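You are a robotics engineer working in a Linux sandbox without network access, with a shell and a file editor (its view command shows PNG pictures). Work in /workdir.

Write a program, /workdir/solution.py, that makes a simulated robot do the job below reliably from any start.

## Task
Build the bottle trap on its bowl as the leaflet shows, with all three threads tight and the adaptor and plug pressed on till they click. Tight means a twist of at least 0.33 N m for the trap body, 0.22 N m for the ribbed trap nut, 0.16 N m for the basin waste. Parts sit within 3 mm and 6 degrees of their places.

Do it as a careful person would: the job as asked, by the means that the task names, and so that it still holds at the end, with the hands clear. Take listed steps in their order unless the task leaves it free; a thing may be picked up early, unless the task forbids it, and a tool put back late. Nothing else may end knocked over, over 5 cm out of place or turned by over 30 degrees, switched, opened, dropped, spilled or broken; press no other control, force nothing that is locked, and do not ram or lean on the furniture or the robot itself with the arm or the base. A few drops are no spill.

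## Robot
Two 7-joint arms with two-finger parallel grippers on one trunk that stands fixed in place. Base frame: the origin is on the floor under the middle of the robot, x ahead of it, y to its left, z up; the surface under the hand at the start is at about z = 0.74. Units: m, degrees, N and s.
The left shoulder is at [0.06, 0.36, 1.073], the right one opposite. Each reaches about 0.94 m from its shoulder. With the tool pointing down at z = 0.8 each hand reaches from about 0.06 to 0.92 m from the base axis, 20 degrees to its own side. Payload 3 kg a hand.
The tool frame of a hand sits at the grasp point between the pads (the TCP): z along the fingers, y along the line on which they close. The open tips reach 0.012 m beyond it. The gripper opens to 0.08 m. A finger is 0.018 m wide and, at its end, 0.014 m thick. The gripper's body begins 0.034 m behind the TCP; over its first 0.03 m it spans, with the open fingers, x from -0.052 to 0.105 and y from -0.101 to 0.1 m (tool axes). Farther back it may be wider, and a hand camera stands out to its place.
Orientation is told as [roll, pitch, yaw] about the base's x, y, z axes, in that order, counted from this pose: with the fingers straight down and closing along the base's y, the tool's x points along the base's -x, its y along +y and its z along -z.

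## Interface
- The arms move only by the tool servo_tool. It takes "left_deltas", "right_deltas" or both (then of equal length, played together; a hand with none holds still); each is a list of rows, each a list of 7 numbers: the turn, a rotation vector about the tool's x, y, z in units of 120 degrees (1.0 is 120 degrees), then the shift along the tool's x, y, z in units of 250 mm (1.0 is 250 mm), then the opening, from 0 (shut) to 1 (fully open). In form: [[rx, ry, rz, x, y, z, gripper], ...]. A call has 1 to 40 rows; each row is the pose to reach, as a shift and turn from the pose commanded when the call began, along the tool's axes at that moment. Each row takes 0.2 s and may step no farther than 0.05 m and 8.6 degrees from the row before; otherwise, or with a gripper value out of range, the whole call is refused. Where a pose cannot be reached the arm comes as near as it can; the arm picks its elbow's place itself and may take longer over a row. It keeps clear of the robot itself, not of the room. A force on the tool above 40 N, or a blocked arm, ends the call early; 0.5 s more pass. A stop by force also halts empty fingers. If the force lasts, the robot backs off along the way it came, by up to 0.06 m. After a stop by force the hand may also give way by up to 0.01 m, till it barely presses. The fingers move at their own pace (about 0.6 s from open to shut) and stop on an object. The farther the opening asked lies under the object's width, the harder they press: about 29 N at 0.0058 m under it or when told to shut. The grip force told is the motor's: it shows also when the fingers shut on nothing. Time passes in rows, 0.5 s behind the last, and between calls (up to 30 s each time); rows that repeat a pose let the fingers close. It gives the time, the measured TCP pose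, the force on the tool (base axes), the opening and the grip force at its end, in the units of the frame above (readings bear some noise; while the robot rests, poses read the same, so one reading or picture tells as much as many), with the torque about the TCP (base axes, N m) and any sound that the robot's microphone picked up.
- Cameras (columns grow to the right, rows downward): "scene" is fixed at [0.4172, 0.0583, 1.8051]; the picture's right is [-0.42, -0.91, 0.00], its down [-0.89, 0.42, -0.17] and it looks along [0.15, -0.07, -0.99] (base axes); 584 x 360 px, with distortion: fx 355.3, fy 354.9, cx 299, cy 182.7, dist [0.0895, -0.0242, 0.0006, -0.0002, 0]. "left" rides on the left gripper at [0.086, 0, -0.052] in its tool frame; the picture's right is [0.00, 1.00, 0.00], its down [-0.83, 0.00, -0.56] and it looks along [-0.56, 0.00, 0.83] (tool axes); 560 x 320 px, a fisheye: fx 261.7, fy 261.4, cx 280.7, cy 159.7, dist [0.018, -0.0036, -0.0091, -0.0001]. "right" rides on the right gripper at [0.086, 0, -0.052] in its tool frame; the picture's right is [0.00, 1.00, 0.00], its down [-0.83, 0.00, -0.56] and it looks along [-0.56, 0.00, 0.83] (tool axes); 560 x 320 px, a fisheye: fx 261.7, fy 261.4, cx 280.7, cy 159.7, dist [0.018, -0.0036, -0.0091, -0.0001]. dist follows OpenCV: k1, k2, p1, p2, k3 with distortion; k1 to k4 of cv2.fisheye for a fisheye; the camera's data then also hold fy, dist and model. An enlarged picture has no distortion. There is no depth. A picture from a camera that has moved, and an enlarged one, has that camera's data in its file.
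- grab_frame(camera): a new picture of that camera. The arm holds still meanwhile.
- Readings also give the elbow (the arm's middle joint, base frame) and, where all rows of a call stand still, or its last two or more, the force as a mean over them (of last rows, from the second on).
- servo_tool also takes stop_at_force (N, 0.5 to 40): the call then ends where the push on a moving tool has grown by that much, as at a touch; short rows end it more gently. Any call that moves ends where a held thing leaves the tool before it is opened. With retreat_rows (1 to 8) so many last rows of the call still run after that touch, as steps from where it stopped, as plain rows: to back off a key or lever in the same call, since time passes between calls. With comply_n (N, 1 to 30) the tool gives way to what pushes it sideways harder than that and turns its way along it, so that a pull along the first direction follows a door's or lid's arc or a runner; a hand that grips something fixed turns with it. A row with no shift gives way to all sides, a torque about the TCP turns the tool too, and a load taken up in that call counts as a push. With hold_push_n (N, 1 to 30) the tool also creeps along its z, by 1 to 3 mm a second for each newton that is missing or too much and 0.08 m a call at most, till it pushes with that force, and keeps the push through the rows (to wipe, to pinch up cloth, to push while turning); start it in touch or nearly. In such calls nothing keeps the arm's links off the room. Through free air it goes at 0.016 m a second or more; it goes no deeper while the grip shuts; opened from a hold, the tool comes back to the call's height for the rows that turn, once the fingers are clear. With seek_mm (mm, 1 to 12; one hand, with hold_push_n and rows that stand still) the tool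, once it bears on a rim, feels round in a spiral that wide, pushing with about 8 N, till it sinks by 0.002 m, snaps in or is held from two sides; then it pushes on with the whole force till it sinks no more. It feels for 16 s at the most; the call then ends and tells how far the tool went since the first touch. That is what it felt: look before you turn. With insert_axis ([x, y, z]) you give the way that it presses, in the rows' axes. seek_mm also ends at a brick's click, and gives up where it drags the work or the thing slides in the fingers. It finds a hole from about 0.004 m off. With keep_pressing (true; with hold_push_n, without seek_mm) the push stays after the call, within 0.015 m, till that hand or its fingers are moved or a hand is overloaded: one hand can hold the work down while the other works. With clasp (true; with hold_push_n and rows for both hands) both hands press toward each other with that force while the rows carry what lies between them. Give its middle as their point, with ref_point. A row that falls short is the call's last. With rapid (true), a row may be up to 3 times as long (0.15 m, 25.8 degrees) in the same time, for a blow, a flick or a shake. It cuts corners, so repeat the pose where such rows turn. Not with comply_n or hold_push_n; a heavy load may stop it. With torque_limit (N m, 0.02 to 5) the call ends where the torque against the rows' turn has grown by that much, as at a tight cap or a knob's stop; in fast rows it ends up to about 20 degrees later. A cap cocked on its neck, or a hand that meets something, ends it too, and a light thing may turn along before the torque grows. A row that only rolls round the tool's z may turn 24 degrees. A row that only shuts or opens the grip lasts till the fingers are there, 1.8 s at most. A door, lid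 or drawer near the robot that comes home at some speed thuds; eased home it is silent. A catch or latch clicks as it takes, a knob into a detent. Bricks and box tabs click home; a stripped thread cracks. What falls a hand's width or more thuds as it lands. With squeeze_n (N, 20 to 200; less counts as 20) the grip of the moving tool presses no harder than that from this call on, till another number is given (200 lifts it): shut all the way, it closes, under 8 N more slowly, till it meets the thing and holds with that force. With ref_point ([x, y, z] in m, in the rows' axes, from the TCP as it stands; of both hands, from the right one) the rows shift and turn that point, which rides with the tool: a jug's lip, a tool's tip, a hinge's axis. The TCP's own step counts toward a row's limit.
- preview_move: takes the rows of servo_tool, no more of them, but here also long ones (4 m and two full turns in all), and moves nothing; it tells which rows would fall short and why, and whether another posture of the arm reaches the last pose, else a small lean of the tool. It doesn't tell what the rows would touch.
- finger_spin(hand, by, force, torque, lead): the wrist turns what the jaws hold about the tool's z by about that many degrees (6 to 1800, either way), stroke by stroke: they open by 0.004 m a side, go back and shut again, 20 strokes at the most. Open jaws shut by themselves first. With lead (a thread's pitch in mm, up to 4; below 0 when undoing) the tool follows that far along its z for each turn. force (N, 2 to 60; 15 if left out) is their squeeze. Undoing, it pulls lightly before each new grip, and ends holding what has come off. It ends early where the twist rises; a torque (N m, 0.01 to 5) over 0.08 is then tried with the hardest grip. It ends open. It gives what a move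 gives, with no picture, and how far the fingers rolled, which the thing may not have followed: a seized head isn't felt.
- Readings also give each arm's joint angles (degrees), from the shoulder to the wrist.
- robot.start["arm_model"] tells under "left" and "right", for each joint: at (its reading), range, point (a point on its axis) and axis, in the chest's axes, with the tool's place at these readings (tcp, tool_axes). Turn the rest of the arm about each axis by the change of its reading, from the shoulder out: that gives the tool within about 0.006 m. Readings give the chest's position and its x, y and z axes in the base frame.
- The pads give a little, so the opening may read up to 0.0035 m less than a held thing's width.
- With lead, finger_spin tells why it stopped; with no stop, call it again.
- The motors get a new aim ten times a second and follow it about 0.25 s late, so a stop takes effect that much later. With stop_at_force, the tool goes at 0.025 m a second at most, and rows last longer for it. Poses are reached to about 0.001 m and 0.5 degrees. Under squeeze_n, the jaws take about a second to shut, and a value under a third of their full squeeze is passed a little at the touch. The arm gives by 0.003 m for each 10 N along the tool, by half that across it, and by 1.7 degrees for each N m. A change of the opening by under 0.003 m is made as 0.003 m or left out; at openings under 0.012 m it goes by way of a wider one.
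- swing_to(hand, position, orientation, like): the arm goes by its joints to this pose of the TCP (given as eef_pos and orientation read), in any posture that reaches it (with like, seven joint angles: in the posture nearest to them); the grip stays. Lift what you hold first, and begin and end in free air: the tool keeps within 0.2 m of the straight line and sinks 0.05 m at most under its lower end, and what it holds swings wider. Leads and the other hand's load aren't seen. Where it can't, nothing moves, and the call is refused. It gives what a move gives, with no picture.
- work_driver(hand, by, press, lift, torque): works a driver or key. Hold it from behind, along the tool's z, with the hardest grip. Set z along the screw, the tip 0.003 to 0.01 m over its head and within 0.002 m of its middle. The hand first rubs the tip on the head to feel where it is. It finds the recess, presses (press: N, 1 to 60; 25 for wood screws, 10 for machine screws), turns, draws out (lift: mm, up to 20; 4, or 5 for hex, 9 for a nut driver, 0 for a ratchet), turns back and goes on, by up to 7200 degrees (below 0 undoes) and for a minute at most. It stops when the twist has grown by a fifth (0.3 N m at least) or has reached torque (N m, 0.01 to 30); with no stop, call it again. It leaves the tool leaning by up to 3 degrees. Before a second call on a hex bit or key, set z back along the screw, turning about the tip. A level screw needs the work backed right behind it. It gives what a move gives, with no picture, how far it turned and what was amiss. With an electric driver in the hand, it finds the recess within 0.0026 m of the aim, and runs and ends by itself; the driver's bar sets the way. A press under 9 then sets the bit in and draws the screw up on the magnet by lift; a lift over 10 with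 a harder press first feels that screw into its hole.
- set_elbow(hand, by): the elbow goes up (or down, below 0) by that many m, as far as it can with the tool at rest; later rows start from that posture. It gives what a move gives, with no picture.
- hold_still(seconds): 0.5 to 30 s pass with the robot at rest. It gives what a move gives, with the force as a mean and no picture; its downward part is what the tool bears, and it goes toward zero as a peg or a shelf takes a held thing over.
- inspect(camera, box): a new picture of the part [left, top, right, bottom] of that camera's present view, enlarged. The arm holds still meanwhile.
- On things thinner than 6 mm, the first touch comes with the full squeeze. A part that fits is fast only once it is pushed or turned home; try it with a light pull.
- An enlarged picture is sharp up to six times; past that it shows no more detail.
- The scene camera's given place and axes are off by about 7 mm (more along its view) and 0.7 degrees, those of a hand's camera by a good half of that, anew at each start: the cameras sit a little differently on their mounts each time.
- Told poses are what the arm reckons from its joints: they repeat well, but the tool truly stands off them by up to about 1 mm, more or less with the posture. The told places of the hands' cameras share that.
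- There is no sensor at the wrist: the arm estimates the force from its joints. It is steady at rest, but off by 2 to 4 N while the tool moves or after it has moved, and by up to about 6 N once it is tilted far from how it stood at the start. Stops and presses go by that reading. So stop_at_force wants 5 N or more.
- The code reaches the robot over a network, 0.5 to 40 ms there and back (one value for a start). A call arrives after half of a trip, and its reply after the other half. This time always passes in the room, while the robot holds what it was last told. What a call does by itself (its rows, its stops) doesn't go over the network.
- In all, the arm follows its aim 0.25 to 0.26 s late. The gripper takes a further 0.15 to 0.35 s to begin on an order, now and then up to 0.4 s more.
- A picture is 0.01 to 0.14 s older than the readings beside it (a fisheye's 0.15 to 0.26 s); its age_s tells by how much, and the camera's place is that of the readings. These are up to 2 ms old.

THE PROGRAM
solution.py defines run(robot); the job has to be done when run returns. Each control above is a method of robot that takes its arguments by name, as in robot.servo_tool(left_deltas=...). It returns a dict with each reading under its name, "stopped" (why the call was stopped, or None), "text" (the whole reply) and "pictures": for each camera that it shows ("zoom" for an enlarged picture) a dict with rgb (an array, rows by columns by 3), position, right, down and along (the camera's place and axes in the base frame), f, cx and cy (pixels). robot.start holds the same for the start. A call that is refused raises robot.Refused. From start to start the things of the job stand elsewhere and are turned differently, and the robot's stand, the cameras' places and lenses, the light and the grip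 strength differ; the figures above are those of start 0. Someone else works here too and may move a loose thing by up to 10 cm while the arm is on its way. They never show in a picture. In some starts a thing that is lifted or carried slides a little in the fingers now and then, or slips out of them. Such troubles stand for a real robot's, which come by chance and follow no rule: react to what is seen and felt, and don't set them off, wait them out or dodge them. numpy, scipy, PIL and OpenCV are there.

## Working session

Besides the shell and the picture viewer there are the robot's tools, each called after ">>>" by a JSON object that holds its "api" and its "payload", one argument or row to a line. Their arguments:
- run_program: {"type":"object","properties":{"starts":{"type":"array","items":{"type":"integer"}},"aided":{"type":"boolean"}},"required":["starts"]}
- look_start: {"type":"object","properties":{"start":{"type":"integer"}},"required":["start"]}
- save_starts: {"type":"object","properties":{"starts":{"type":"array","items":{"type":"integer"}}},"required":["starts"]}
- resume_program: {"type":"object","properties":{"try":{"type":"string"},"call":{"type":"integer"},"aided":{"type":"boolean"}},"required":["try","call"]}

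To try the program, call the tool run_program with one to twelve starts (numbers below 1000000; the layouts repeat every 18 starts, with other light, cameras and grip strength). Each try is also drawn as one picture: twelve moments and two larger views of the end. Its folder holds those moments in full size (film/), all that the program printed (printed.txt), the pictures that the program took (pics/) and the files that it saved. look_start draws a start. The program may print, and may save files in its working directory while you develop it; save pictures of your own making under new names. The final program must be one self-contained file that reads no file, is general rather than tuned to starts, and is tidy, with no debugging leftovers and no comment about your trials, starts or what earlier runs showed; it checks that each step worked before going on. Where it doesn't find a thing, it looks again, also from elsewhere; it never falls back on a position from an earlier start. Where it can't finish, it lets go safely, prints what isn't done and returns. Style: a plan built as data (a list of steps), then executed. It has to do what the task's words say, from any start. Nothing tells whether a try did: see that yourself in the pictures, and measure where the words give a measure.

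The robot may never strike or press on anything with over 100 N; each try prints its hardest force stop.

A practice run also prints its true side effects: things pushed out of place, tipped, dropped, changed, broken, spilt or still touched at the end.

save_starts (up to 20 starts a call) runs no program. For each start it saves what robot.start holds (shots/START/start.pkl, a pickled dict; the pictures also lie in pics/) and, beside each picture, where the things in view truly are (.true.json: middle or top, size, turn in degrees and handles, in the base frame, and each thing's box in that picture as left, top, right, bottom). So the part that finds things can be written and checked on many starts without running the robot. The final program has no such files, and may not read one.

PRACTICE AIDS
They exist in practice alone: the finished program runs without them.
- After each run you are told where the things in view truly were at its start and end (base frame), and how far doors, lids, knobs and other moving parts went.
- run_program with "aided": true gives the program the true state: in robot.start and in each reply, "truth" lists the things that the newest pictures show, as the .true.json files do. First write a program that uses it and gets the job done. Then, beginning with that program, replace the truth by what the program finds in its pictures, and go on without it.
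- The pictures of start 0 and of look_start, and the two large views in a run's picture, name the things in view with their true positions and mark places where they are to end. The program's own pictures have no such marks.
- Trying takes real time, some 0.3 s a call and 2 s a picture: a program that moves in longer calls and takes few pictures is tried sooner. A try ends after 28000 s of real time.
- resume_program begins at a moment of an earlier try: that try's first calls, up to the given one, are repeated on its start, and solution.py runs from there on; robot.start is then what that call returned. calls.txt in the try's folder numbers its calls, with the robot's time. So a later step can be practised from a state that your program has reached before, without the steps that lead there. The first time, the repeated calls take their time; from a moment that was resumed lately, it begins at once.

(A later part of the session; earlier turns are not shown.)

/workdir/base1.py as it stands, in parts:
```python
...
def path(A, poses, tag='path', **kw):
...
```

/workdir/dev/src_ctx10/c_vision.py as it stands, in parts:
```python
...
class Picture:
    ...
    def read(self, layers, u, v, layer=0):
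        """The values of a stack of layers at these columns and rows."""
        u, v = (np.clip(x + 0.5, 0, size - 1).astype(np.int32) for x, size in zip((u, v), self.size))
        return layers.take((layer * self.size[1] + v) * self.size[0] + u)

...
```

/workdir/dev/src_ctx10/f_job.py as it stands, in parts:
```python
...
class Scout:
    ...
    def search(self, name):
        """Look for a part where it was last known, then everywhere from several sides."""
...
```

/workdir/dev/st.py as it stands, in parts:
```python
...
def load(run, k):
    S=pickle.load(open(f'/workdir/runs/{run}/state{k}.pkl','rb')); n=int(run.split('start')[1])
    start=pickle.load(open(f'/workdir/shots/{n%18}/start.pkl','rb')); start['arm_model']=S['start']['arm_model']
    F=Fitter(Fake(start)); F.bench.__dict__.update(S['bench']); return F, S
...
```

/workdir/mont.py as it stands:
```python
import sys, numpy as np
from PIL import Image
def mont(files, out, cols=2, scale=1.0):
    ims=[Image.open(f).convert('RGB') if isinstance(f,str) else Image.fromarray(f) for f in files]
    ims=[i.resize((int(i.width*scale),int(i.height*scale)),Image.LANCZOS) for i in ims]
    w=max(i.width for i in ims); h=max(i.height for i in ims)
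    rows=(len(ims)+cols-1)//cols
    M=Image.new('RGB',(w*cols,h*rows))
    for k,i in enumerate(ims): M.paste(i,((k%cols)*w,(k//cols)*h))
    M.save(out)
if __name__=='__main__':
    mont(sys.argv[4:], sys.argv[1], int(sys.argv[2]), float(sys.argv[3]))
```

```bash
cd /workdir && ls runs/046_start303 && head -c 1500 runs/046_start303/calls.txt && echo && tail -n 30 runs/046_start303/calls.txt | cut -c1-260
```

```text
calls.txt
film
film.png
pics
printed.txt
solution.py
1 2.2 s servo_tool
2 2.2 s grab_frame
3 5.0 s servo_tool
4 5.1 s grab_frame
5 9.0 s servo_tool
6 12.7 s servo_tool
7 12.8 s inspect
8 16.9 s servo_tool
9 16.9 s inspect
10 20.2 s servo_tool
11 20.3 s inspect
12 23.6 s servo_tool
13 23.6 s inspect
14 26.8 s servo_tool
15 26.8 s inspect
16 30.3 s servo_tool
17 30.4 s inspect
18 37.1 s servo_tool
19 42.7 s servo_tool
20 42.7 s inspect
21 47.2 s servo_tool
22 47.3 s inspect
23 50.8 s servo_tool
24 50.8 s inspect
25 54.0 s servo_tool
26 54.0 s inspect
27 56.7 s servo_tool
28 56.7 s inspect
29 59.7 s servo_tool
30 59.7 s inspect
31 65.9 s servo_tool
32 66.0 s inspect
33 68.5 s servo_tool
34 68.5 s inspect
35 71.2 s servo_tool
36 71.2 s inspect
37 75.5 s servo_tool
38 79.7 s servo_tool
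39 79.7 s inspect
40 82.3 s servo_tool
41 82.3 s inspect
42 84.8 s servo_tool
43 84.8 s inspect
44 89.2 s servo_tool
45 89.2 s inspect
46 102.6 s servo_tool
47 102.6 s inspect
48 114.2 s servo_tool
49 118.5 s servo_tool
50 119.9 s servo_tool
51 119.9 s inspect
52 121.5 s servo_tool
53 125.8 s servo_tool
54 127.2 s servo_tool
55 128.1 s servo_tool
56 129.4 s servo_tool
57 130.6 s servo_tool
58 131.7 s servo_tool
59 131.8 s inspect
60 133.9 s servo_tool
61 134.9 s servo_tool
62 139.5 s servo_tool
63 140.2 s servo_tool
64 142.5 s servo_tool
65 143.8 s servo_tool
66 147.4 s servo_tool
67 147.4 s inspect
68 149.2 s servo_tool
69 150.8 s servo_tool
70 152.2 s servo_tool
71 153.5 s servo_tool
72 155.6 s servo_tool
73 155.6 s inspect
74 163.0 s servo_tool
75 
386 1041.3 s servo_tool
387 1042.6 s servo_tool
388 1044.4 s servo_tool
389 1049.8 s servo_tool
390 1051.1 s servo_tool
391 1051.2 s inspect
392 1052.4 s servo_tool
393 1056.7 s servo_tool
394 1058.3 s servo_tool
395 1059.6 s servo_tool
396 1063.6 s servo_tool
397 1063.6 s inspect
398 1066.0 s servo_tool
399 1069.8 s servo_tool
400 1071.5 s servo_tool
401 1072.7 s servo_tool
402 1075.3 s servo_tool
403 1075.3 s inspect
404 1081.9 s servo_tool
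405 1087.5 s servo_tool
406 1089.5 s servo_tool
407 1089.6 s inspect
408 1091.5 s servo_tool
409 1093.2 s servo_tool
410 1094.2 s servo_tool
411 1099.7 s servo_tool
412 1101.3 s servo_tool
413 1103.3 s servo_tool
414 1103.3 s inspect
415 1109.4 s servo_tool
```

View /workdir/runs/046_start303/film.png

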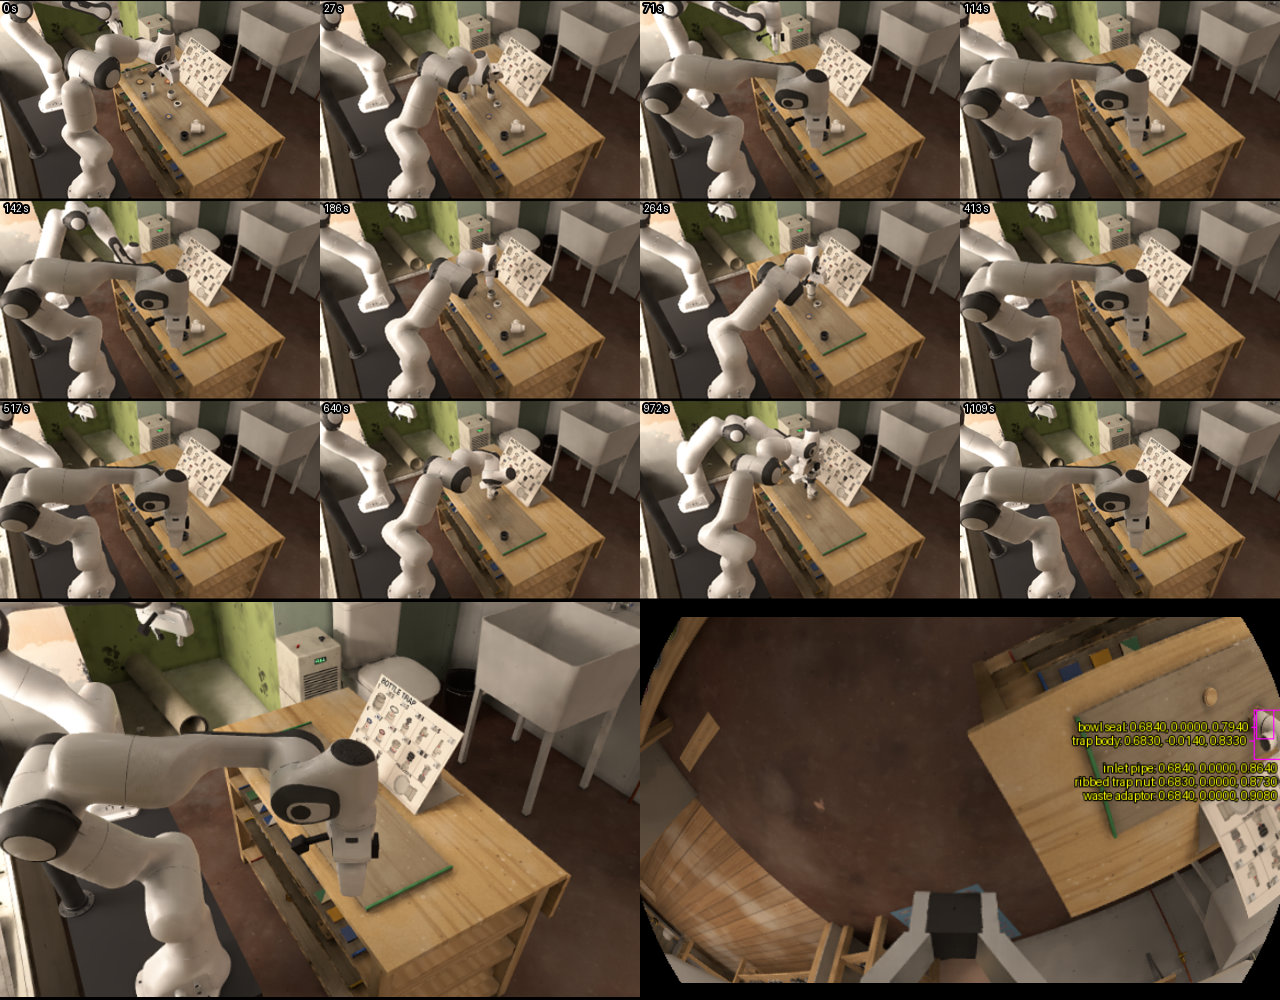

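```bash
cd /workdir; cat dev/r19.py | head -40
```

```text
import re,glob,numpy as np
for f in sorted(glob.glob('runs/0[34][0-9]*/log.txt')):
    T=open(f).read()
    m=re.search(r'=== \d+ screw the trap body.*?(?=\n[^\n]*=== \d+ put the inlet)',T,re.S)
    if not m: continue
    s=m[0]; y=re.findall(r'_body share.*?yaw (-?[\d.]+)',s); est=re.findall(r'done:.*?yaw (-?[\d.]+)',s)
    tz=re.findall(r'(?:servo2|hold_0) .*?\[[^\]]*\] \[([^\]]*)\] w5\d.\d g[1-9]\d .*?Tz(-?[\d.]+)',s)
    later=re.findall(r'_body share.*?yaw (-?[\d.]+)',T[m.end():])[:1]
    print(f[5:-8],y,later,'steps',len([t for t in tz]),[t[1] for t in tz[:2]+tz[-2:]])
```

```bash
cd /workdir && ls runs/046_start303/pics | tail -4; fs=""; for s in 300 301 302 303 304 305 306 307 308 309 310 311; do fs="$fs $(ls runs/046_start$s/pics/*.png | sort | tail -1)"; done; python3 mont.py view/final046.png 6 0.4 $fs; python3 -c "
from PIL import Image; print(Image.open('view/final046.png').size)"
```

```text
455_zoom.json
455_zoom.png
462_zoom.json
462_zoom.png
(1344, 448)
```

View /workdir/view/final046.png

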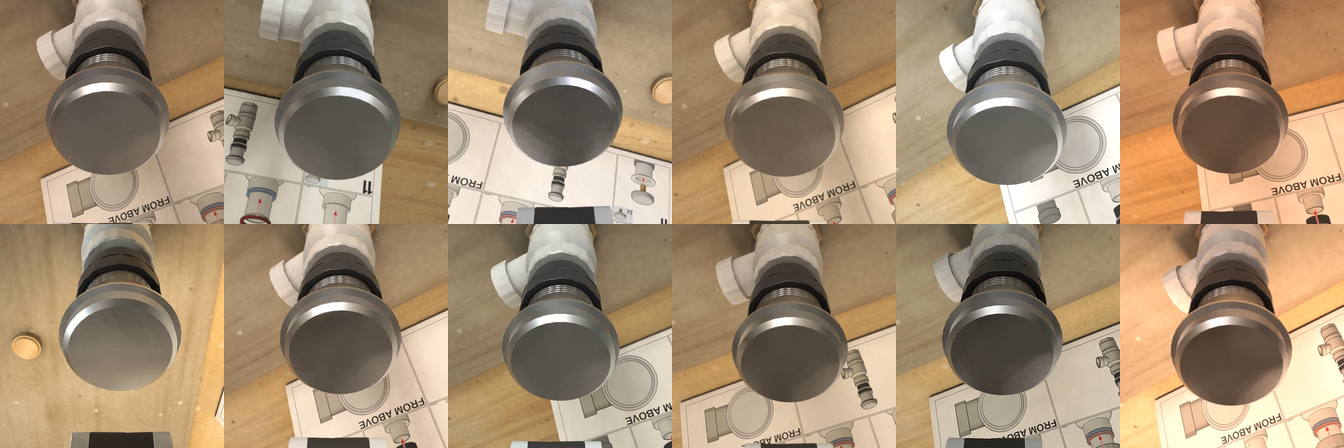

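```bash
cd /workdir && cat > dev/r20.py <<'E'
import re,glob,sys,numpy as np
for f in sorted(sum([glob.glob('runs/%s*/log.txt'%a) for a in sys.argv[1:]],[])):
    T=open(f).read(); out=[]
    for key in ('trap body','trap nut','basin waste'):
        ms=re.findall(r'=== \d+ screw the %s.*?(?=\n[^\n]*(?:=== |END))'%key,T,re.S)
        if not ms: out.append('-'); continue
        L=[l for l in ms[-1].split('\n') if '  . ' in l]
        k=max([i for i,l in enumerate(L) if 'finge' in l],default=None)
        if k is None: out.append('?'); continue
        rows=[(l.split()[4],float(re.search(r'Tz(-?[\d.]+)',l)[1]),float(re.search(r' g(\d+)',l)[1])) for l in L[k+1:]]
        held=[i for i,r in enumerate(rows) if r[0].startswith('hold_')]
        if len(held)<2: out.append('n/a'); continue
        a,b=held[0],held[-1]
        out.append(f"{key[-5:]} zero {rows[a-1][1]:+.2f},{rows[a][1]:+.2f} end {rows[b-1][1]:+.2f},{rows[b][1]:+.2f} free {rows[b+1][1]:+.2f} n{b-a}")
    print(f[5:-8],' | '.join(out),'snaps',T.count('snap'),'crack',T.count('crack'))
E
python3 dev/r20.py 044 039
```

```text
039_start228  body zero +0.07,+0.07 end -0.49,-0.41 free +0.13 n5 | p nut zero +0.08,+0.07 end -0.41,-0.30 free +0.01 n5 | waste zero -0.27,-0.28 end -0.87,-0.83 free -0.27 n6 snaps 2 crack 0
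039_start229  body zero -0.00,-0.00 end -0.67,-0.60 free +0.15 n3 | p nut zero -0.11,-0.13 end -0.65,-0.45 free -0.01 n15 | waste zero +0.05,+0.06 end -0.30,-0.33 free -0.05 n3 snaps 2 crack 0
039_start230  body zero -0.13,-0.12 end -0.77,-0.71 free -0.09 n5 | p nut zero +0.04,+0.04 end -0.44,-0.30 free -0.06 n5 | - snaps 0 crack 0
039_start231  body zero -0.11,-0.12 end -0.64,-0.57 free -0.05 n5 | p nut zero -0.02,-0.03 end -0.47,-0.42 free -0.04 n3 | waste zero -0.14,-0.15 end -0.50,-0.50 free -0.06 n13 snaps 2 crack 0
039_start232  body zero +0.03,+0.03 end -0.66,-0.56 free +0.07 n6 | p nut zero -0.07,-0.07 end -0.57,-0.38 free +0.02 n10 | waste zero +0.15,+0.15 end -0.20,-0.16 free +0.05 n3 snaps 2 crack 0
039_start233  body zero -0.06,-0.06 end -0.67,-0.60 free +0.05 n7 | p nut zero -0.01,+0.01 end -0.49,-0.33 free +0.02 n12 | waste zero +0.06,+0.05 end -0.32,-0.20 free +0.10 n3 snaps 2 crack 0
039_start237  body zero -0.00,-0.00 end -0.81,-0.72 free -0.12 n5 | p nut zero +0.09,+0.07 end -0.37,-0.25 free -0.03 n5 | waste zero -0.15,-0.14 end -0.66,-0.62 free +0.06 n4 snaps 2 crack 0
039_start238  body zero +0.05,+0.05 end -0.51,-0.45 free +0.13 n3 | p nut zero -0.49,-0.49 end -0.99,-0.82 free -0.38 n11 | waste zero -0.23,-0.23 end -0.66,-0.63 free -0.28 n4 snaps 2 crack 0
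039_start241  body zero -0.04,-0.04 end -0.56,-0.49 free -0.07 n3 | p nut zero +0.03,+0.03 end -0.43,-0.32 free -0.05 n7 | waste zero -0.09,-0.08 end -0.67,-0.59 free -0.02 n4 snaps 2 crack 0
039_start242  body zero -0.01,-0.02 end -0.68,-0.61 free +0.03 n7 | p nut zero -0.13,-0.13 end -0.60,-0.42 free +0.00 n9 | waste zero -0.06,-0.05 end -0.46,-0.46 free -0.01 n11 snaps 2 crack 0
044_start243  body zero +0.07,+0.05 end -0.55,-0.50 free +0.05 n6 | p nut zero -0.13,-0.14 end -0.63,-0.45 free -0.09 n9 | waste zero +0.09,+0.09 end -0.37,-0.29 free -0.04 n9 snaps 2 crack 0
044_start244  body zero -0.13,-0.12 end -0.80,-0.71 free -0.05 n6 | p nut zero -0.19,-0.20 end -0.70,-0.52 free -0.11 n9 | waste zero -0.31,-0.31 end -0.66,-0.65 free -0.33 n3 snaps 2 crack 0
044_start245  body zero -0.04,-0.04 end -0.74,-0.66 free +0.10 n5 | p nut zero -0.11,-0.11 end -0.57,-0.44 free -0.14 n3 | waste zero +0.01,+0.01 end -0.38,-0.33 free -0.13 n7 snaps 2 crack 0
044_start246  body zero -0.15,-0.14 end -0.71,-0.62 free -0.14 n3 | p nut zero +0.05,+0.05 end -0.44,-0.30 free -0.05 n7 | waste zero +0.02,+0.02 end -0.43,-0.47 free +0.02 n4 snaps 2 crack 0
044_start247  body zero +0.08,+0.09 end -0.62,-0.53 free -0.04 n6 | p nut zero +0.14,+0.14 end -0.30,-0.19 free +0.07 n6 | waste zero +0.17,+0.16 end -0.16,-0.16 free +0.15 n2 snaps 2 crack 0
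044_start248  body zero -0.08,-0.07 end -0.65,-0.59 free +0.07 n7 | p nut zero +0.17,+0.16 end -0.23,-0.19 free -0.00 n5 | waste zero +0.26,+0.25 end -0.24,-0.24 free +0.20 n3 snaps 2 crack 0
044_start249  body zero -0.09,-0.09 end -0.73,-0.62 free -0.05 n6 | p nut zero -0.17,-0.16 end -0.60,-0.51 free -0.23 n11 | waste zero -0.06,-0.05 end -0.75,-0.76 free -0.09 n3 snaps 2 crack 0
044_start250  body zero -0.04,-0.05 end -0.59,-0.51 free +0.07 n6 | p nut zero -0.16,-0.17 end -0.62,-0.46 free -0.10 n6 | waste zero -0.15,-0.16 end -0.65,-0.53 free -0.21 n3 snaps 2 crack 0
044_start251  body zero -0.03,-0.03 end -0.71,-0.65 free +0.12 n4 | - | - snaps 0 crack 0
044_start252 - | - | - snaps 0 crack 0
044_start253  body zero -0.00,-0.00 end -0.62,-0.54 free -0.00 n6 | p nut zero +0.11,+0.12 end -0.37,-0.23 free +0.13 n8 | waste zero +0.08,+0.07 end -0.28,-0.29 free +0.02 n5 snaps 2 crack 0
044_start260  body zero +0.15,+0.14 end -0.46,-0.40 free +0.23 n4 | p nut zero +0.06,+0.06 end -0.36,-0.26 free +0.03 n6 | waste zero +0.07,+0.06 end -0.26,-0.25 free +0.03 n3 snaps 2 crack 0
```

```bash
cd /workdir && cat > dev/r21.py <<'E'
import re,glob,sys,numpy as np
key=sys.argv[1]
for f in sorted(sum([glob.glob('runs/%s*/log.txt'%a) for a in sys.argv[2:]],[])):
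    T=open(f).read()
    ms=re.findall(r'=== \d+ screw the %s.*?(?=\n[^\n]*(?:=== |END))'%key,T,re.S)
    if not ms: continue
    L=[l for l in ms[-1].split('\n') if '  . ' in l]
    k=max([i for i,l in enumerate(L) if 'finge' in l],default=None)
    if k is None: continue
    rows=[(l.split()[4],float(re.search(r'Tz(-?[\d.]+)',l)[1]),float(re.search(r' g(\d+)',l)[1])) for l in L[k+1:]]
    held=[i for i,r in enumerate(rows) if r[0].startswith('hold_')]
    if len(held)<2: continue
    a,b=held[0],held[-1]; free=rows[b+1][1]
    print(f[5:8]+f[14:-8],f"g{rows[a][2]:.0f}",'open %+.0f |'%(100*(free-rows[a-2][1])),' '.join(('h' if r[0].startswith('hold') else '')+f"{100*(free-r[1]):.0f}" for r in rows[a-1:b+1]),'| %+.0f'%(100*(free-rows[b+2][1])))
E
python3 dev/r21.py "trap nut" 044 039; echo; python3 dev/r21.py "basin waste" 044 039; echo;  python3 dev/r21.py "trap body" 044
```

```text
039228 g42 open -6 | -7 h-6 -4 7 12 42 h31 | -4
039229 g36 open +11 | 10 h12 -1 1 22 26 40 47 47 50 h30 55 h34 55 h35 64 h44 | -7
039230 g36 open -10 | -10 h-10 -6 0 6 38 h24 | -14
039231 g36 open -4 | -2 h-1 11 43 h38 | -3
039232 g40 open +11 | 9 h9 6 0 -4 29 29 41 52 h37 59 h40 | -9
039233 g32 open +10 | 3 h1 1 2 6 10 23 24 41 h24 43 h30 51 h35 | -5
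039237 g40 open -12 | -12 h-10 15 28 h19 34 h22 | -8
039238 g39 open +11 | 11 h11 -2 -11 7 28 32 46 54 h39 39 61 h44 | -24
039241 g44 open -10 | -8 h-8 20 30 h19 31 h21 38 h27 | -7
039242 g35 open +8 | 13 h13 12 7 14 51 h38 55 h41 60 h42 | +8
044243 g28 open +5 | 4 h5 -11 -4 34 45 h29 46 h31 54 h36 | +6
044244 g29 open +12 | 8 h9 6 1 23 32 40 43 38 59 h41 | +8
044245 g36 open -2 | -3 h-3 25 43 h30 | -13
044246 g42 open -9 | -10 h-10 -3 4 25 32 h20 39 h25 | -10
044247 g32 open -7 | -7 h-7 -3 -3 -4 23 37 h26 | -2
044248 g44 open -11 | -17 h-16 -13 -12 6 23 h19 | -18
044249 g45 open -4 | -6 h-7 -9 23 33 h22 36 h25 29 26 28 37 h28 | -26
044250 g30 open +6 | 6 h7 2 0 31 41 52 h36 | +3
044253 g37 open +0 | 2 h1 2 1 4 20 18 38 50 h36 | -2
044260 g30 open -2 | -3 h-3 -5 -4 -3 20 39 h29 | -10

039228 g42 open -1 | 0 h1 30 28 27 26 60 h56 | -9
039229 g36 open -11 | -10 h-11 11 25 h28 | -12
039231 g36 open +3 | 8 h9 31 33 32 25 39 25 31 37 25 24 27 44 h44 | +2
039232 g40 open -8 | -10 h-10 6 25 h21 | -10
039233 g32 open +6 | 4 h5 13 42 h30 | -3
039237 g40 open +21 | 21 h20 40 37 72 h68 | +12
039238 g39 open -9 | -5 h-5 10 16 38 h35 | -12
039241 g44 open +10 | 7 h6 30 28 65 h57 | -5
039242 g35 open +0 | 5 h4 26 23 34 35 33 11 10 9 34 45 h45 | -7
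044243 g28 open -13 | -13 h-13 9 4 7 14 14 16 17 33 h25 | +0
044244 g28 open +6 | -2 h-2 22 33 h32 | -42
044245 g36 open -15 | -14 h-14 9 17 h16 17 4 25 h20 | -9
044246 g41 open +3 | 0 h0 28 29 45 h49 | -5
044247 g32 open -2 | -2 h-1 31 h31 | +16
044248 g44 open -5 | -6 h-5 21 44 h44 | -2
044249 g45 open -4 | -3 h-4 27 66 h67 | -13
044250 g30 open -3 | -6 h-5 20 44 h32 | -14
044253 g37 open -4 | -6 h-5 20 18 22 30 h31 | -22
044260 g30 open -4 | -4 h-3 19 29 h28 | -6

044243 g28 open +1 | -2 h0 -2 -1 1 3 60 h55 | +3
044244 g28 open +7 | 8 h7 11 17 14 25 75 h66 | +1
044245 g36 open +17 | 14 h14 12 11 44 84 h76 | +14
044246 g42 open +1 | 1 h0 22 57 h48 | -7
044247 g32 open -14 | -12 h-13 5 -12 -8 3 58 h49 | +0
044248 g44 open +15 | 15 h14 -2 1 5 53 58 72 h66 | +1
044249 g44 open +5 | 4 h4 8 10 7 25 68 h57 | -6
044250 g30 open +11 | 11 h12 7 9 6 29 66 h58 | +2
044251 g36 open +15 | 15 h15 24 52 83 h77 | -11
044253 g37 open +1 | 0 h0 -6 36 49 h41 62 h54 | -10
044260 g31 open +10 | 8 h9 14 53 69 h63 | +22
```

```bash
cd /workdir && awk '/=== .*screw the trap nut/{on=1} /=== .*put the adaptor/{on=0} on' runs/044_start248/log.txt | cut -c1-260
```

```text
[253 651s] === 11 screw the trap nut tight (try 0) real 1443s cpu 64s
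[254 660s]   . r servo39 [ 360.3 -560.6 1149.5] [  0.    0.1 -30.2] w63.8 g0 F[ 2.4  1.5 -0.7] Tz0.21 q7 -22 
[255 666s]   . l servo28 [ 582.2 -101.   958.6] [ 0.   0.  29.9] w11.6 g0 F[-0.6  0.1  0. ] Tz0.12 q7 84 
[256 669s]   . l servo9 [ 575.  -102.7  977. ] [ 0.   0.  18.6] w11.6 g0 F[-1.3 -2.1  0.8] Tz0.10 q7 73 
[257 669s] ov077_nut share 0.70 moved [ 0.5  1.4 -0.8] err [ 1.1  1.3 -1.5] tilt 0/0 true [ 583. -100.  879.] yaw -26.0 ft [0.869, 0.889]
[258 671s]   . l servo2 [ 575.  -102.7  976.9] [ 0.   0.  18.6] w64.4 g0 F[-1.3 -2.1  0.7] Tz0.10 q7 73 
[259 672s]   . l servo3 [583.6 -98.3 932.1] [ 0.1  0.1 29.8] w64.4 g0 F[-1.4 -0.7  1.1] Tz0.07 q7 84 
[260 677s]   . l servo19 [584.4 -98.6 887.3] [ 0.1  0.1 29.7] w64.4 g0 F[-1.5 -0.2  1.1] Tz0.02 q7 85 
[261 743s]   . l finge0 [583.4 -98.9 882.4] [   0.2    0.2 -117.6] w73.4 g0 F[-1.   0.   1.5] Tz0.14 q7 -63 fingers rolled: 910.0 | strokes: 7 | stopped: the twist at the wrist rose to the torque asked for
[262 744s]   . l servo3 [583.4 -98.8 882.1] [   0.2    0.2 -108.2] w73.4 g0 F[-0.9 -1.1  1.3] Tz0.09 q7 -54 
[263 746s]   . l servo5 [583.3 -99.  931.7] [   0.2    0.2 -108.3] w73.4 g0 F[-0.5 -1.5  0.6] Tz0.06 q7 -55 
[264 748s]   . l servo8 [585.9 -90.5 975.7] [   0.1    0.1 -101.1] w73.4 g0 F[-0.9 -0.5  1.3] Tz0.18 q7 -50 
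[265 748s] ov078_nut share 0.77 moved [-0.5 -0.6 -5.9] err [ 0.5  0.8 -1.4] tilt 1/0 true [ 583. -100.  873.] yaw 147.0 ft [0.863, 0.883]
[266 751s]   . l servo8 [583.6 -99.1 949.1] [  -0.2   -0.2 -104.8] w73.4 g0 F[-0.9  0.8  1.9] Tz0.06 q7 -53 
[267 752s]   . l servo2 [583.5 -99.1 949.1] [   0.     0.2 -104.8] w64.4 g0 F[-0.6  0.7 -0.2] Tz0.08 q7 -53 
[268 753s]   . l servo2 [583.  -98.9 923.4] [   0.2    0.  -105.2] w64.4 g0 F[-1.3  0.5  0. ] Tz-0.03 q7 -53 
[269 758s]   . l servo19 [583.9 -99.8 879.7] [   0.2    0.  -104.7] w64.4 g0 F[-1.5 -1.4  1. ] Tz0.11 q7 -51 
[270 759s]   . l servo3 [ 583.6 -100.1  879.9] [  -0.1   -0.2 -104.7] w47.8 g44 F[-1.  -1.6  0.1] Tz0.17 q7 -51 
[271 760s]   . l hold_0 [ 583.6 -100.1  879.9] [  -0.1   -0.2 -104.7] w47.8 g44 F[-0.9 -1.6  0.2] Tz0.16 q7 -51 
[272 761s]   . l servo2 [584.  -99.8 879.9] [  -0.1   -0.3 -106. ] w47.8 g44 F[-0.2 -2.1 -0.1] Tz0.13 q7 -53 
[273 762s]   . l servo2 [583.9 -99.8 879.9] [  -0.2   -0.3 -107. ] w47.8 g44 F[-1.2 -0.2  1.7] Tz0.12 q7 -54 
[274 763s]   . l servo2 [583.8 -99.9 880. ] [  -0.2   -0.3 -108.3] w47.8 g44 F[-1.8  0.1  0.8] Tz-0.06 q7 -55 
[275 764s]   . l servo2 [583.8 -99.9 880. ] [  -0.2   -0.3 -108.8] w47.8 g43 F[-1.6  0.3  0.6] Tz-0.23 q7 -55 
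[276 765s]   . l hold_0 [ 583.8 -100.   880. ] [  -0.2   -0.3 -109. ] w47.8 g44 F[-1.7  0.3  0.6] Tz-0.19 q7 -55 
[277 766s]   . l servo2 [583.8 -99.9 879.9] [  -0.2   -0.3 -109.5] w64.7 g0 F[-1.2 -0.3  0.4] Tz-0.00 q7 -56 
[278 768s]   . l servo6 [584.4 -99.9 950.1] [  -0.2   -0.3 -109.4] w64.7 g0 F[-0.8 -0.6  0.4] Tz0.18 q7 -57 
[278 768s] done: err [ 0.5  0.8 -0.7] tilt 0/0 true [ 583. -100.  873.] yaw 143.0 ft [0.863, 0.883]
```

```bash
cd /workdir && cat > dev/r22.py <<'E'
import re,glob,sys,pickle,numpy as np
sys.path.insert(0,'.')
N={'trap nut':('ribbed trap nut','trap body'),'trap body':('trap body','trap bowl'),'basin waste':('basin waste','waste adaptor')}
key=sys.argv[1]; A,B=N[key]
class U(pickle.Unpickler):
    def find_class(s,m,n):
        try: return super().find_class(m,n)
        except Exception: return type(n,(),{})
for f in sorted(sum([glob.glob('runs/%s*/log.txt'%a) for a in sys.argv[2:]],[])):
    T=open(f).read()
    ms=re.findall(r'=== \d+ screw the %s.*?(?=\n[^\n]*(?:=== |END))'%key,T,re.S)
    if len(ms)!=1: continue
    L=[l for l in ms[-1].split('\n') if '  . ' in l]
    ks=[i for i,l in enumerate(L) if 'finge' in l]
    if not ks: continue
    k=ks[-1]; num=lambda l:int(l[1:].split()[0])
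    rows=[(l.split()[4],float(re.search(r'Tz(-?[\d.]+)',l)[1]),float(re.search(r' g(\d+)',l)[1])) for l in L[k+1:]]
    held=[i for i,r in enumerate(rows) if r[0].startswith('hold_')]
    if len(held)<2: continue
    a,b=held[0],held[-1]; free=rows[b+1][1]
    S=[s for s in U(open(f.replace('log.txt','shots.pkl'),'rb')).load() if s[1]!='match' and s[4]]
    rel=[]
    for s in S:
        t={x['name']:x for x in s[4]}
        if A in t and B in t: rel.append((s[0],t[A]['yaw'],t[B]['yaw']))
    before=[r for r in rel if r[0]<num(L[ks[0]])][-1]; after=[r for r in rel if r[0]>num(L[k])][0]; end=[r for r in rel if r[0]>num(L[k+1+b])]
    d=lambda r:((before[1]-before[2])-(r[1]-r[2]))%360
    print(f[5:8]+f[14:-8],len(ks),'spin',d(after),'end',d(end[0]) if end else None,'last',d(end[-1]) if end else None,f"rest-free {100*(free-rows[b][1]):.0f} peak-free {100*(free-rows[b-1][1]):.0f} rest-zero {100*(rows[a][1]-rows[b][1]):.0f} steps {sum(r[0].startswith('servo') for r in rows[a:b])} g{rows[a][2]:.0f}")
E
for k in "trap nut" "trap body" "basin waste"; do echo $k; python3 dev/r22.py "$k" 044 039 036; done
```

```text
trap nut
036200 1 spin 189.0 end 191.0 last 191.0 rest-free 28 peak-free 40 rest-zero 34 steps 6 g42
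036201 1 spin 191.0 end 194.0 last 193.0 rest-free 43 peak-free 59 rest-zero 30 steps 5 g36
036202 1 spin 193.0 end 193.0 last 192.0 rest-free 40 peak-free 52 rest-zero 34 steps 4 g28
036203 1 spin 187.0 end 191.0 last 192.0 rest-free 47 peak-free 62 rest-zero 38 steps 7 g37
036204 1 spin 187.0 end 192.0 last 192.0 rest-free 47 peak-free 63 rest-zero 32 steps 8 g45
036206 1 spin 191.0 end 191.0 last 191.0 rest-free 28 peak-free 39 rest-zero 32 steps 4 g41
036210 1 spin 191.0 end 192.0 last 193.0 rest-free 34 peak-free 49 rest-zero 31 steps 4 g33
036212 1 spin 190.0 end 192.0 last 192.0 rest-free 29 peak-free 44 rest-zero 30 steps 7 g34
036213 1 spin 195.0 end 194.0 last 194.0 rest-free 19 peak-free 20 rest-zero 41 steps 3 g32
036214 1 spin 191.0 end 192.0 last 192.0 rest-free 38 peak-free 51 rest-zero 35 steps 3 g43
036215 1 spin 191.0 end 193.0 last 193.0 rest-free 36 peak-free 53 rest-zero 32 steps 7 g36
039228 1 spin 190.0 end 191.0 last 191.0 rest-free 31 peak-free 42 rest-zero 37 steps 4 g42
039229 1 spin 190.0 end 196.0 last 196.0 rest-free 44 peak-free 64 rest-zero 32 steps 11 g36
039230 1 spin 190.0 end 191.0 last 191.0 rest-free 24 peak-free 38 rest-zero 34 steps 4 g36
039231 1 spin 187.0 end 187.0 last 188.0 rest-free 38 peak-free 43 rest-zero 39 steps 2 g36
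039232 1 spin 192.0 end 195.0 last 195.0 rest-free 40 peak-free 59 rest-zero 31 steps 8 g40
039233 1 spin 193.0 end 195.0 last 195.0 rest-free 35 peak-free 51 rest-zero 34 steps 9 g32
039237 1 spin 190.0 end 191.0 last 192.0 rest-free 22 peak-free 34 rest-zero 32 steps 3 g40
039238 1 spin 190.0 end 196.0 last 195.0 rest-free 44 peak-free 61 rest-zero 33 steps 9 g39
039241 1 spin 190.0 end 192.0 last 191.0 rest-free 27 peak-free 38 rest-zero 35 steps 4 g44
039242 1 spin 193.0 end 194.0 last 194.0 rest-free 42 peak-free 60 rest-zero 29 steps 6 g35
044243 1 spin 191.0 end 195.0 last 195.0 rest-free 36 peak-free 54 rest-zero 31 steps 6 g28
044244 1 spin 191.0 end 193.0 last 193.0 rest-free 41 peak-free 59 rest-zero 32 steps 8 g29
044245 1 spin 189.0 end 191.0 last 191.0 rest-free 30 peak-free 43 rest-zero 33 steps 2 g36
044246 1 spin 189.0 end 191.0 last 191.0 rest-free 25 peak-free 39 rest-zero 35 steps 5 g42
044247 1 spin 191.0 end 193.0 last 192.0 rest-free 26 peak-free 37 rest-zero 33 steps 5 g32
044248 1 spin 190.0 end 190.0 last 190.0 rest-free 19 peak-free 23 rest-zero 35 steps 4 g44
044249 1 spin 188.0 end 192.0 last 192.0 rest-free 28 peak-free 37 rest-zero 35 steps 8 g45
044250 1 spin 191.0 end 193.0 last 193.0 rest-free 36 peak-free 52 rest-zero 29 steps 5 g30
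044253 1 spin 190.0 end 192.0 last 193.0 rest-free 36 peak-free 50 rest-zero 35 steps 7 g37
044260 1 spin 193.0 end 194.0 last 194.0 rest-free 29 peak-free 39 rest-zero 32 steps 5 g30
trap body
036200 1 spin 191.0 end 192.0 last 191.0 rest-free 62 peak-free 72 rest-zero 56 steps 2 g42
036201 2 spin 190.0 end 191.0 last 192.0 rest-free 61 peak-free 71 rest-zero 50 steps 4 g36
036202 1 spin 193.0 end 193.0 last 194.0 rest-free 83 peak-free 94 rest-zero 66 steps 4 g28
036203 1 spin 189.0 end 190.0 last 191.0 rest-free 56 peak-free 62 rest-zero 57 steps 2 g37
036204 1 spin 191.0 end 191.0 last 192.0 rest-free 63 peak-free 71 rest-zero 51 steps 4 g45
036206 1 spin 190.0 end 191.0 last 191.0 rest-free 61 peak-free 69 rest-zero 50 steps 5 g41
036210 1 spin 191.0 end 191.0 last 194.0 rest-free 51 peak-free 57 rest-zero 49 steps 5 g33
036212 1 spin 188.0 end 192.0 last 193.0 rest-free 73 peak-free 75 rest-zero 48 steps 8 g34
036213 1 spin 191.0 end 190.0 last 192.0 rest-free 71 peak-free 81 rest-zero 76 steps 5 g33
036214 2 spin 188.0 end 189.0 last 193.0 rest-free 44 peak-free 48 rest-zero 48 steps 4 g43
036215 1 spin 189.0 end 190.0 last 193.0 rest-free 44 peak-free 51 rest-zero 53 steps 5 g35
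039228 2 spin 192.0 end 193.0 last 192.0 rest-free 54 peak-free 62 rest-zero 48 steps 4 g42
039229 1 spin 191.0 end 191.0 last 194.0 rest-free 75 peak-free 82 rest-zero 60 steps 2 g36
039230 1 spin 191.0 end 191.0 last 192.0 rest-free 62 peak-free 68 rest-zero 59 steps 4 g36
039231 1 spin 189.0 end 189.0 last 188.0 rest-free 52 peak-free 59 rest-zero 45 steps 4 g36
039232 1 spin 190.0 end 191.0 last 193.0 rest-free 63 peak-free 73 rest-zero 59 steps 5 g41
039233 1 spin 189.0 end 191.0 last 191.0 rest-free 65 peak-free 72 rest-zero 54 steps 6 g32
039237 1 spin 191.0 end 191.0 last 192.0 rest-free 60 peak-free 69 rest-zero 72 steps 4 g40
039238 1 spin 190.0 end 190.0 last 194.0 rest-free 58 peak-free 64 rest-zero 50 steps 2 g39
039241 1 spin 189.0 end 189.0 last 191.0 rest-free 42 peak-free 49 rest-zero 45 steps 2 g44
039242 1 spin 190.0 end 191.0 last 193.0 rest-free 64 peak-free 71 rest-zero 59 steps 5 g35
044243 1 spin 193.0 end 193.0 last 193.0 rest-free 55 peak-free 60 rest-zero 55 steps 5 g28
044244 1 spin 191.0 end 191.0 last 192.0 rest-free 66 peak-free 75 rest-zero 59 steps 5 g28
044245 1 spin 191.0 end 191.0 last 192.0 rest-free 76 peak-free 84 rest-zero 62 steps 4 g36
044246 1 spin 189.0 end 190.0 last 190.0 rest-free 48 peak-free 57 rest-zero 48 steps 2 g42
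044247 1 spin 188.0 end 190.0 last 192.0 rest-free 49 peak-free 58 rest-zero 62 steps 5 g32
044248 1 spin 191.0 end 192.0 last 193.0 rest-free 66 peak-free 72 rest-zero 52 steps 6 g44
044249 1 spin 189.0 end 190.0 last 191.0 rest-free 57 peak-free 68 rest-zero 53 steps 5 g44
044250 2 spin 190.0 end 189.0 last 191.0 rest-free 58 peak-free 66 rest-zero 46 steps 5 g30
044251 1 spin 191.0 end 192.0 last 191.0 rest-free 77 peak-free 83 rest-zero 62 steps 3 g36
044253 1 spin 189.0 end 191.0 last 192.0 rest-free 54 peak-free 62 rest-zero 54 steps 4 g37
044260 1 spin 189.0 end 189.0 last 191.0 rest-free 63 peak-free 69 rest-zero 54 steps 3 g31
basin waste
036200 2 spin 0.0 end 1.0 last 1.0 rest-free 49 peak-free 55 rest-zero 42 steps 2 g42
036201 2 spin 359.0 end 359.0 last 359.0 rest-free 58 peak-free 61 rest-zero 39 steps 2 g36
036202 2 spin 354.0 end 355.0 last 355.0 rest-free 30 peak-free 31 rest-zero 32 steps 1 g28
036203 2 spin 355.0 end 355.0 last 355.0 rest-free 24 peak-free 24 rest-zero 37 steps 4 g36
036204 2 spin 352.0 end 352.0 last 353.0 rest-free 27 peak-free 28 rest-zero 33 steps 1 g45
036206 2 spin 355.0 end 0.0 last 0.0 rest-free 57 peak-free 58 rest-zero 38 steps 11 g42
036210 2 spin 358.0 end 0.0 last 0.0 rest-free 54 peak-free 53 rest-zero 47 steps 4 g33
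036212 2 spin 355.0 end 356.0 last 355.0 rest-free 30 peak-free 27 rest-zero 36 steps 1 g34
036213 2 spin 359.0 end 0.0 last 0.0 rest-free 41 peak-free 41 rest-zero 40 steps 3 g34
036214 2 spin 358.0 end 0.0 last 0.0 rest-free 36 peak-free 46 rest-zero 42 steps 3 g43
036215 2 spin 359.0 end 0.0 last 0.0 rest-free 49 peak-free 55 rest-zero 46 steps 2 g35
039228 2 spin 356.0 end 0.0 last 0.0 rest-free 56 peak-free 60 rest-zero 55 steps 5 g42
039229 2 spin 357.0 end 358.0 last 358.0 rest-free 28 peak-free 25 rest-zero 39 steps 2 g36
039231 2 spin 352.0 end 359.0 last 359.0 rest-free 44 peak-free 44 rest-zero 35 steps 12 g36
039232 2 spin 358.0 end 359.0 last 359.0 rest-free 21 peak-free 25 rest-zero 31 steps 2 g40
039233 2 spin 0.0 end 0.0 last 1.0 rest-free 30 peak-free 42 rest-zero 25 steps 2 g32
039237 2 spin 358.0 end 0.0 last 0.0 rest-free 68 peak-free 72 rest-zero 48 steps 3 g40
039238 2 spin 354.0 end 356.0 last 356.0 rest-free 35 peak-free 38 rest-zero 40 steps 3 g39
039241 2 spin 359.0 end 0.0 last 0.0 rest-free 57 peak-free 65 rest-zero 51 steps 3 g44
039242 2 spin 356.0 end 359.0 last 359.0 rest-free 45 peak-free 45 rest-zero 41 steps 10 g35
044243 2 spin 352.0 end 1.0 last 1.0 rest-free 25 peak-free 33 rest-zero 38 steps 8 g28
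044244 2 spin 355.0 end 355.0 last 355.0 rest-free 32 peak-free 33 rest-zero 34 steps 2 g28
044245 2 spin 353.0 end 358.0 last 358.0 rest-free 20 peak-free 25 rest-zero 34 steps 5 g36
044246 2 spin 359.0 end 0.0 last 0.0 rest-free 49 peak-free 45 rest-zero 49 steps 3 g41
044247 2 spin 357.0 end 357.0 last 357.0 rest-free 31 peak-free 31 rest-zero 32 steps 1 g32
044248 2 spin 0.0 end 0.0 last 0.0 rest-free 44 peak-free 44 rest-zero 49 steps 2 g44
044249 2 spin 0.0 end 0.0 last 0.0 rest-free 67 peak-free 66 rest-zero 71 steps 2 g45
044250 2 spin 359.0 end 359.0 last 0.0 rest-free 32 peak-free 44 rest-zero 37 steps 2 g30
044253 2 spin 351.0 end 354.0 last 354.0 rest-free 31 peak-free 30 rest-zero 36 steps 4 g37
044260 2 spin 352.0 end 354.0 last 354.0 rest-free 28 peak-free 29 rest-zero 31 steps 2 g30
```

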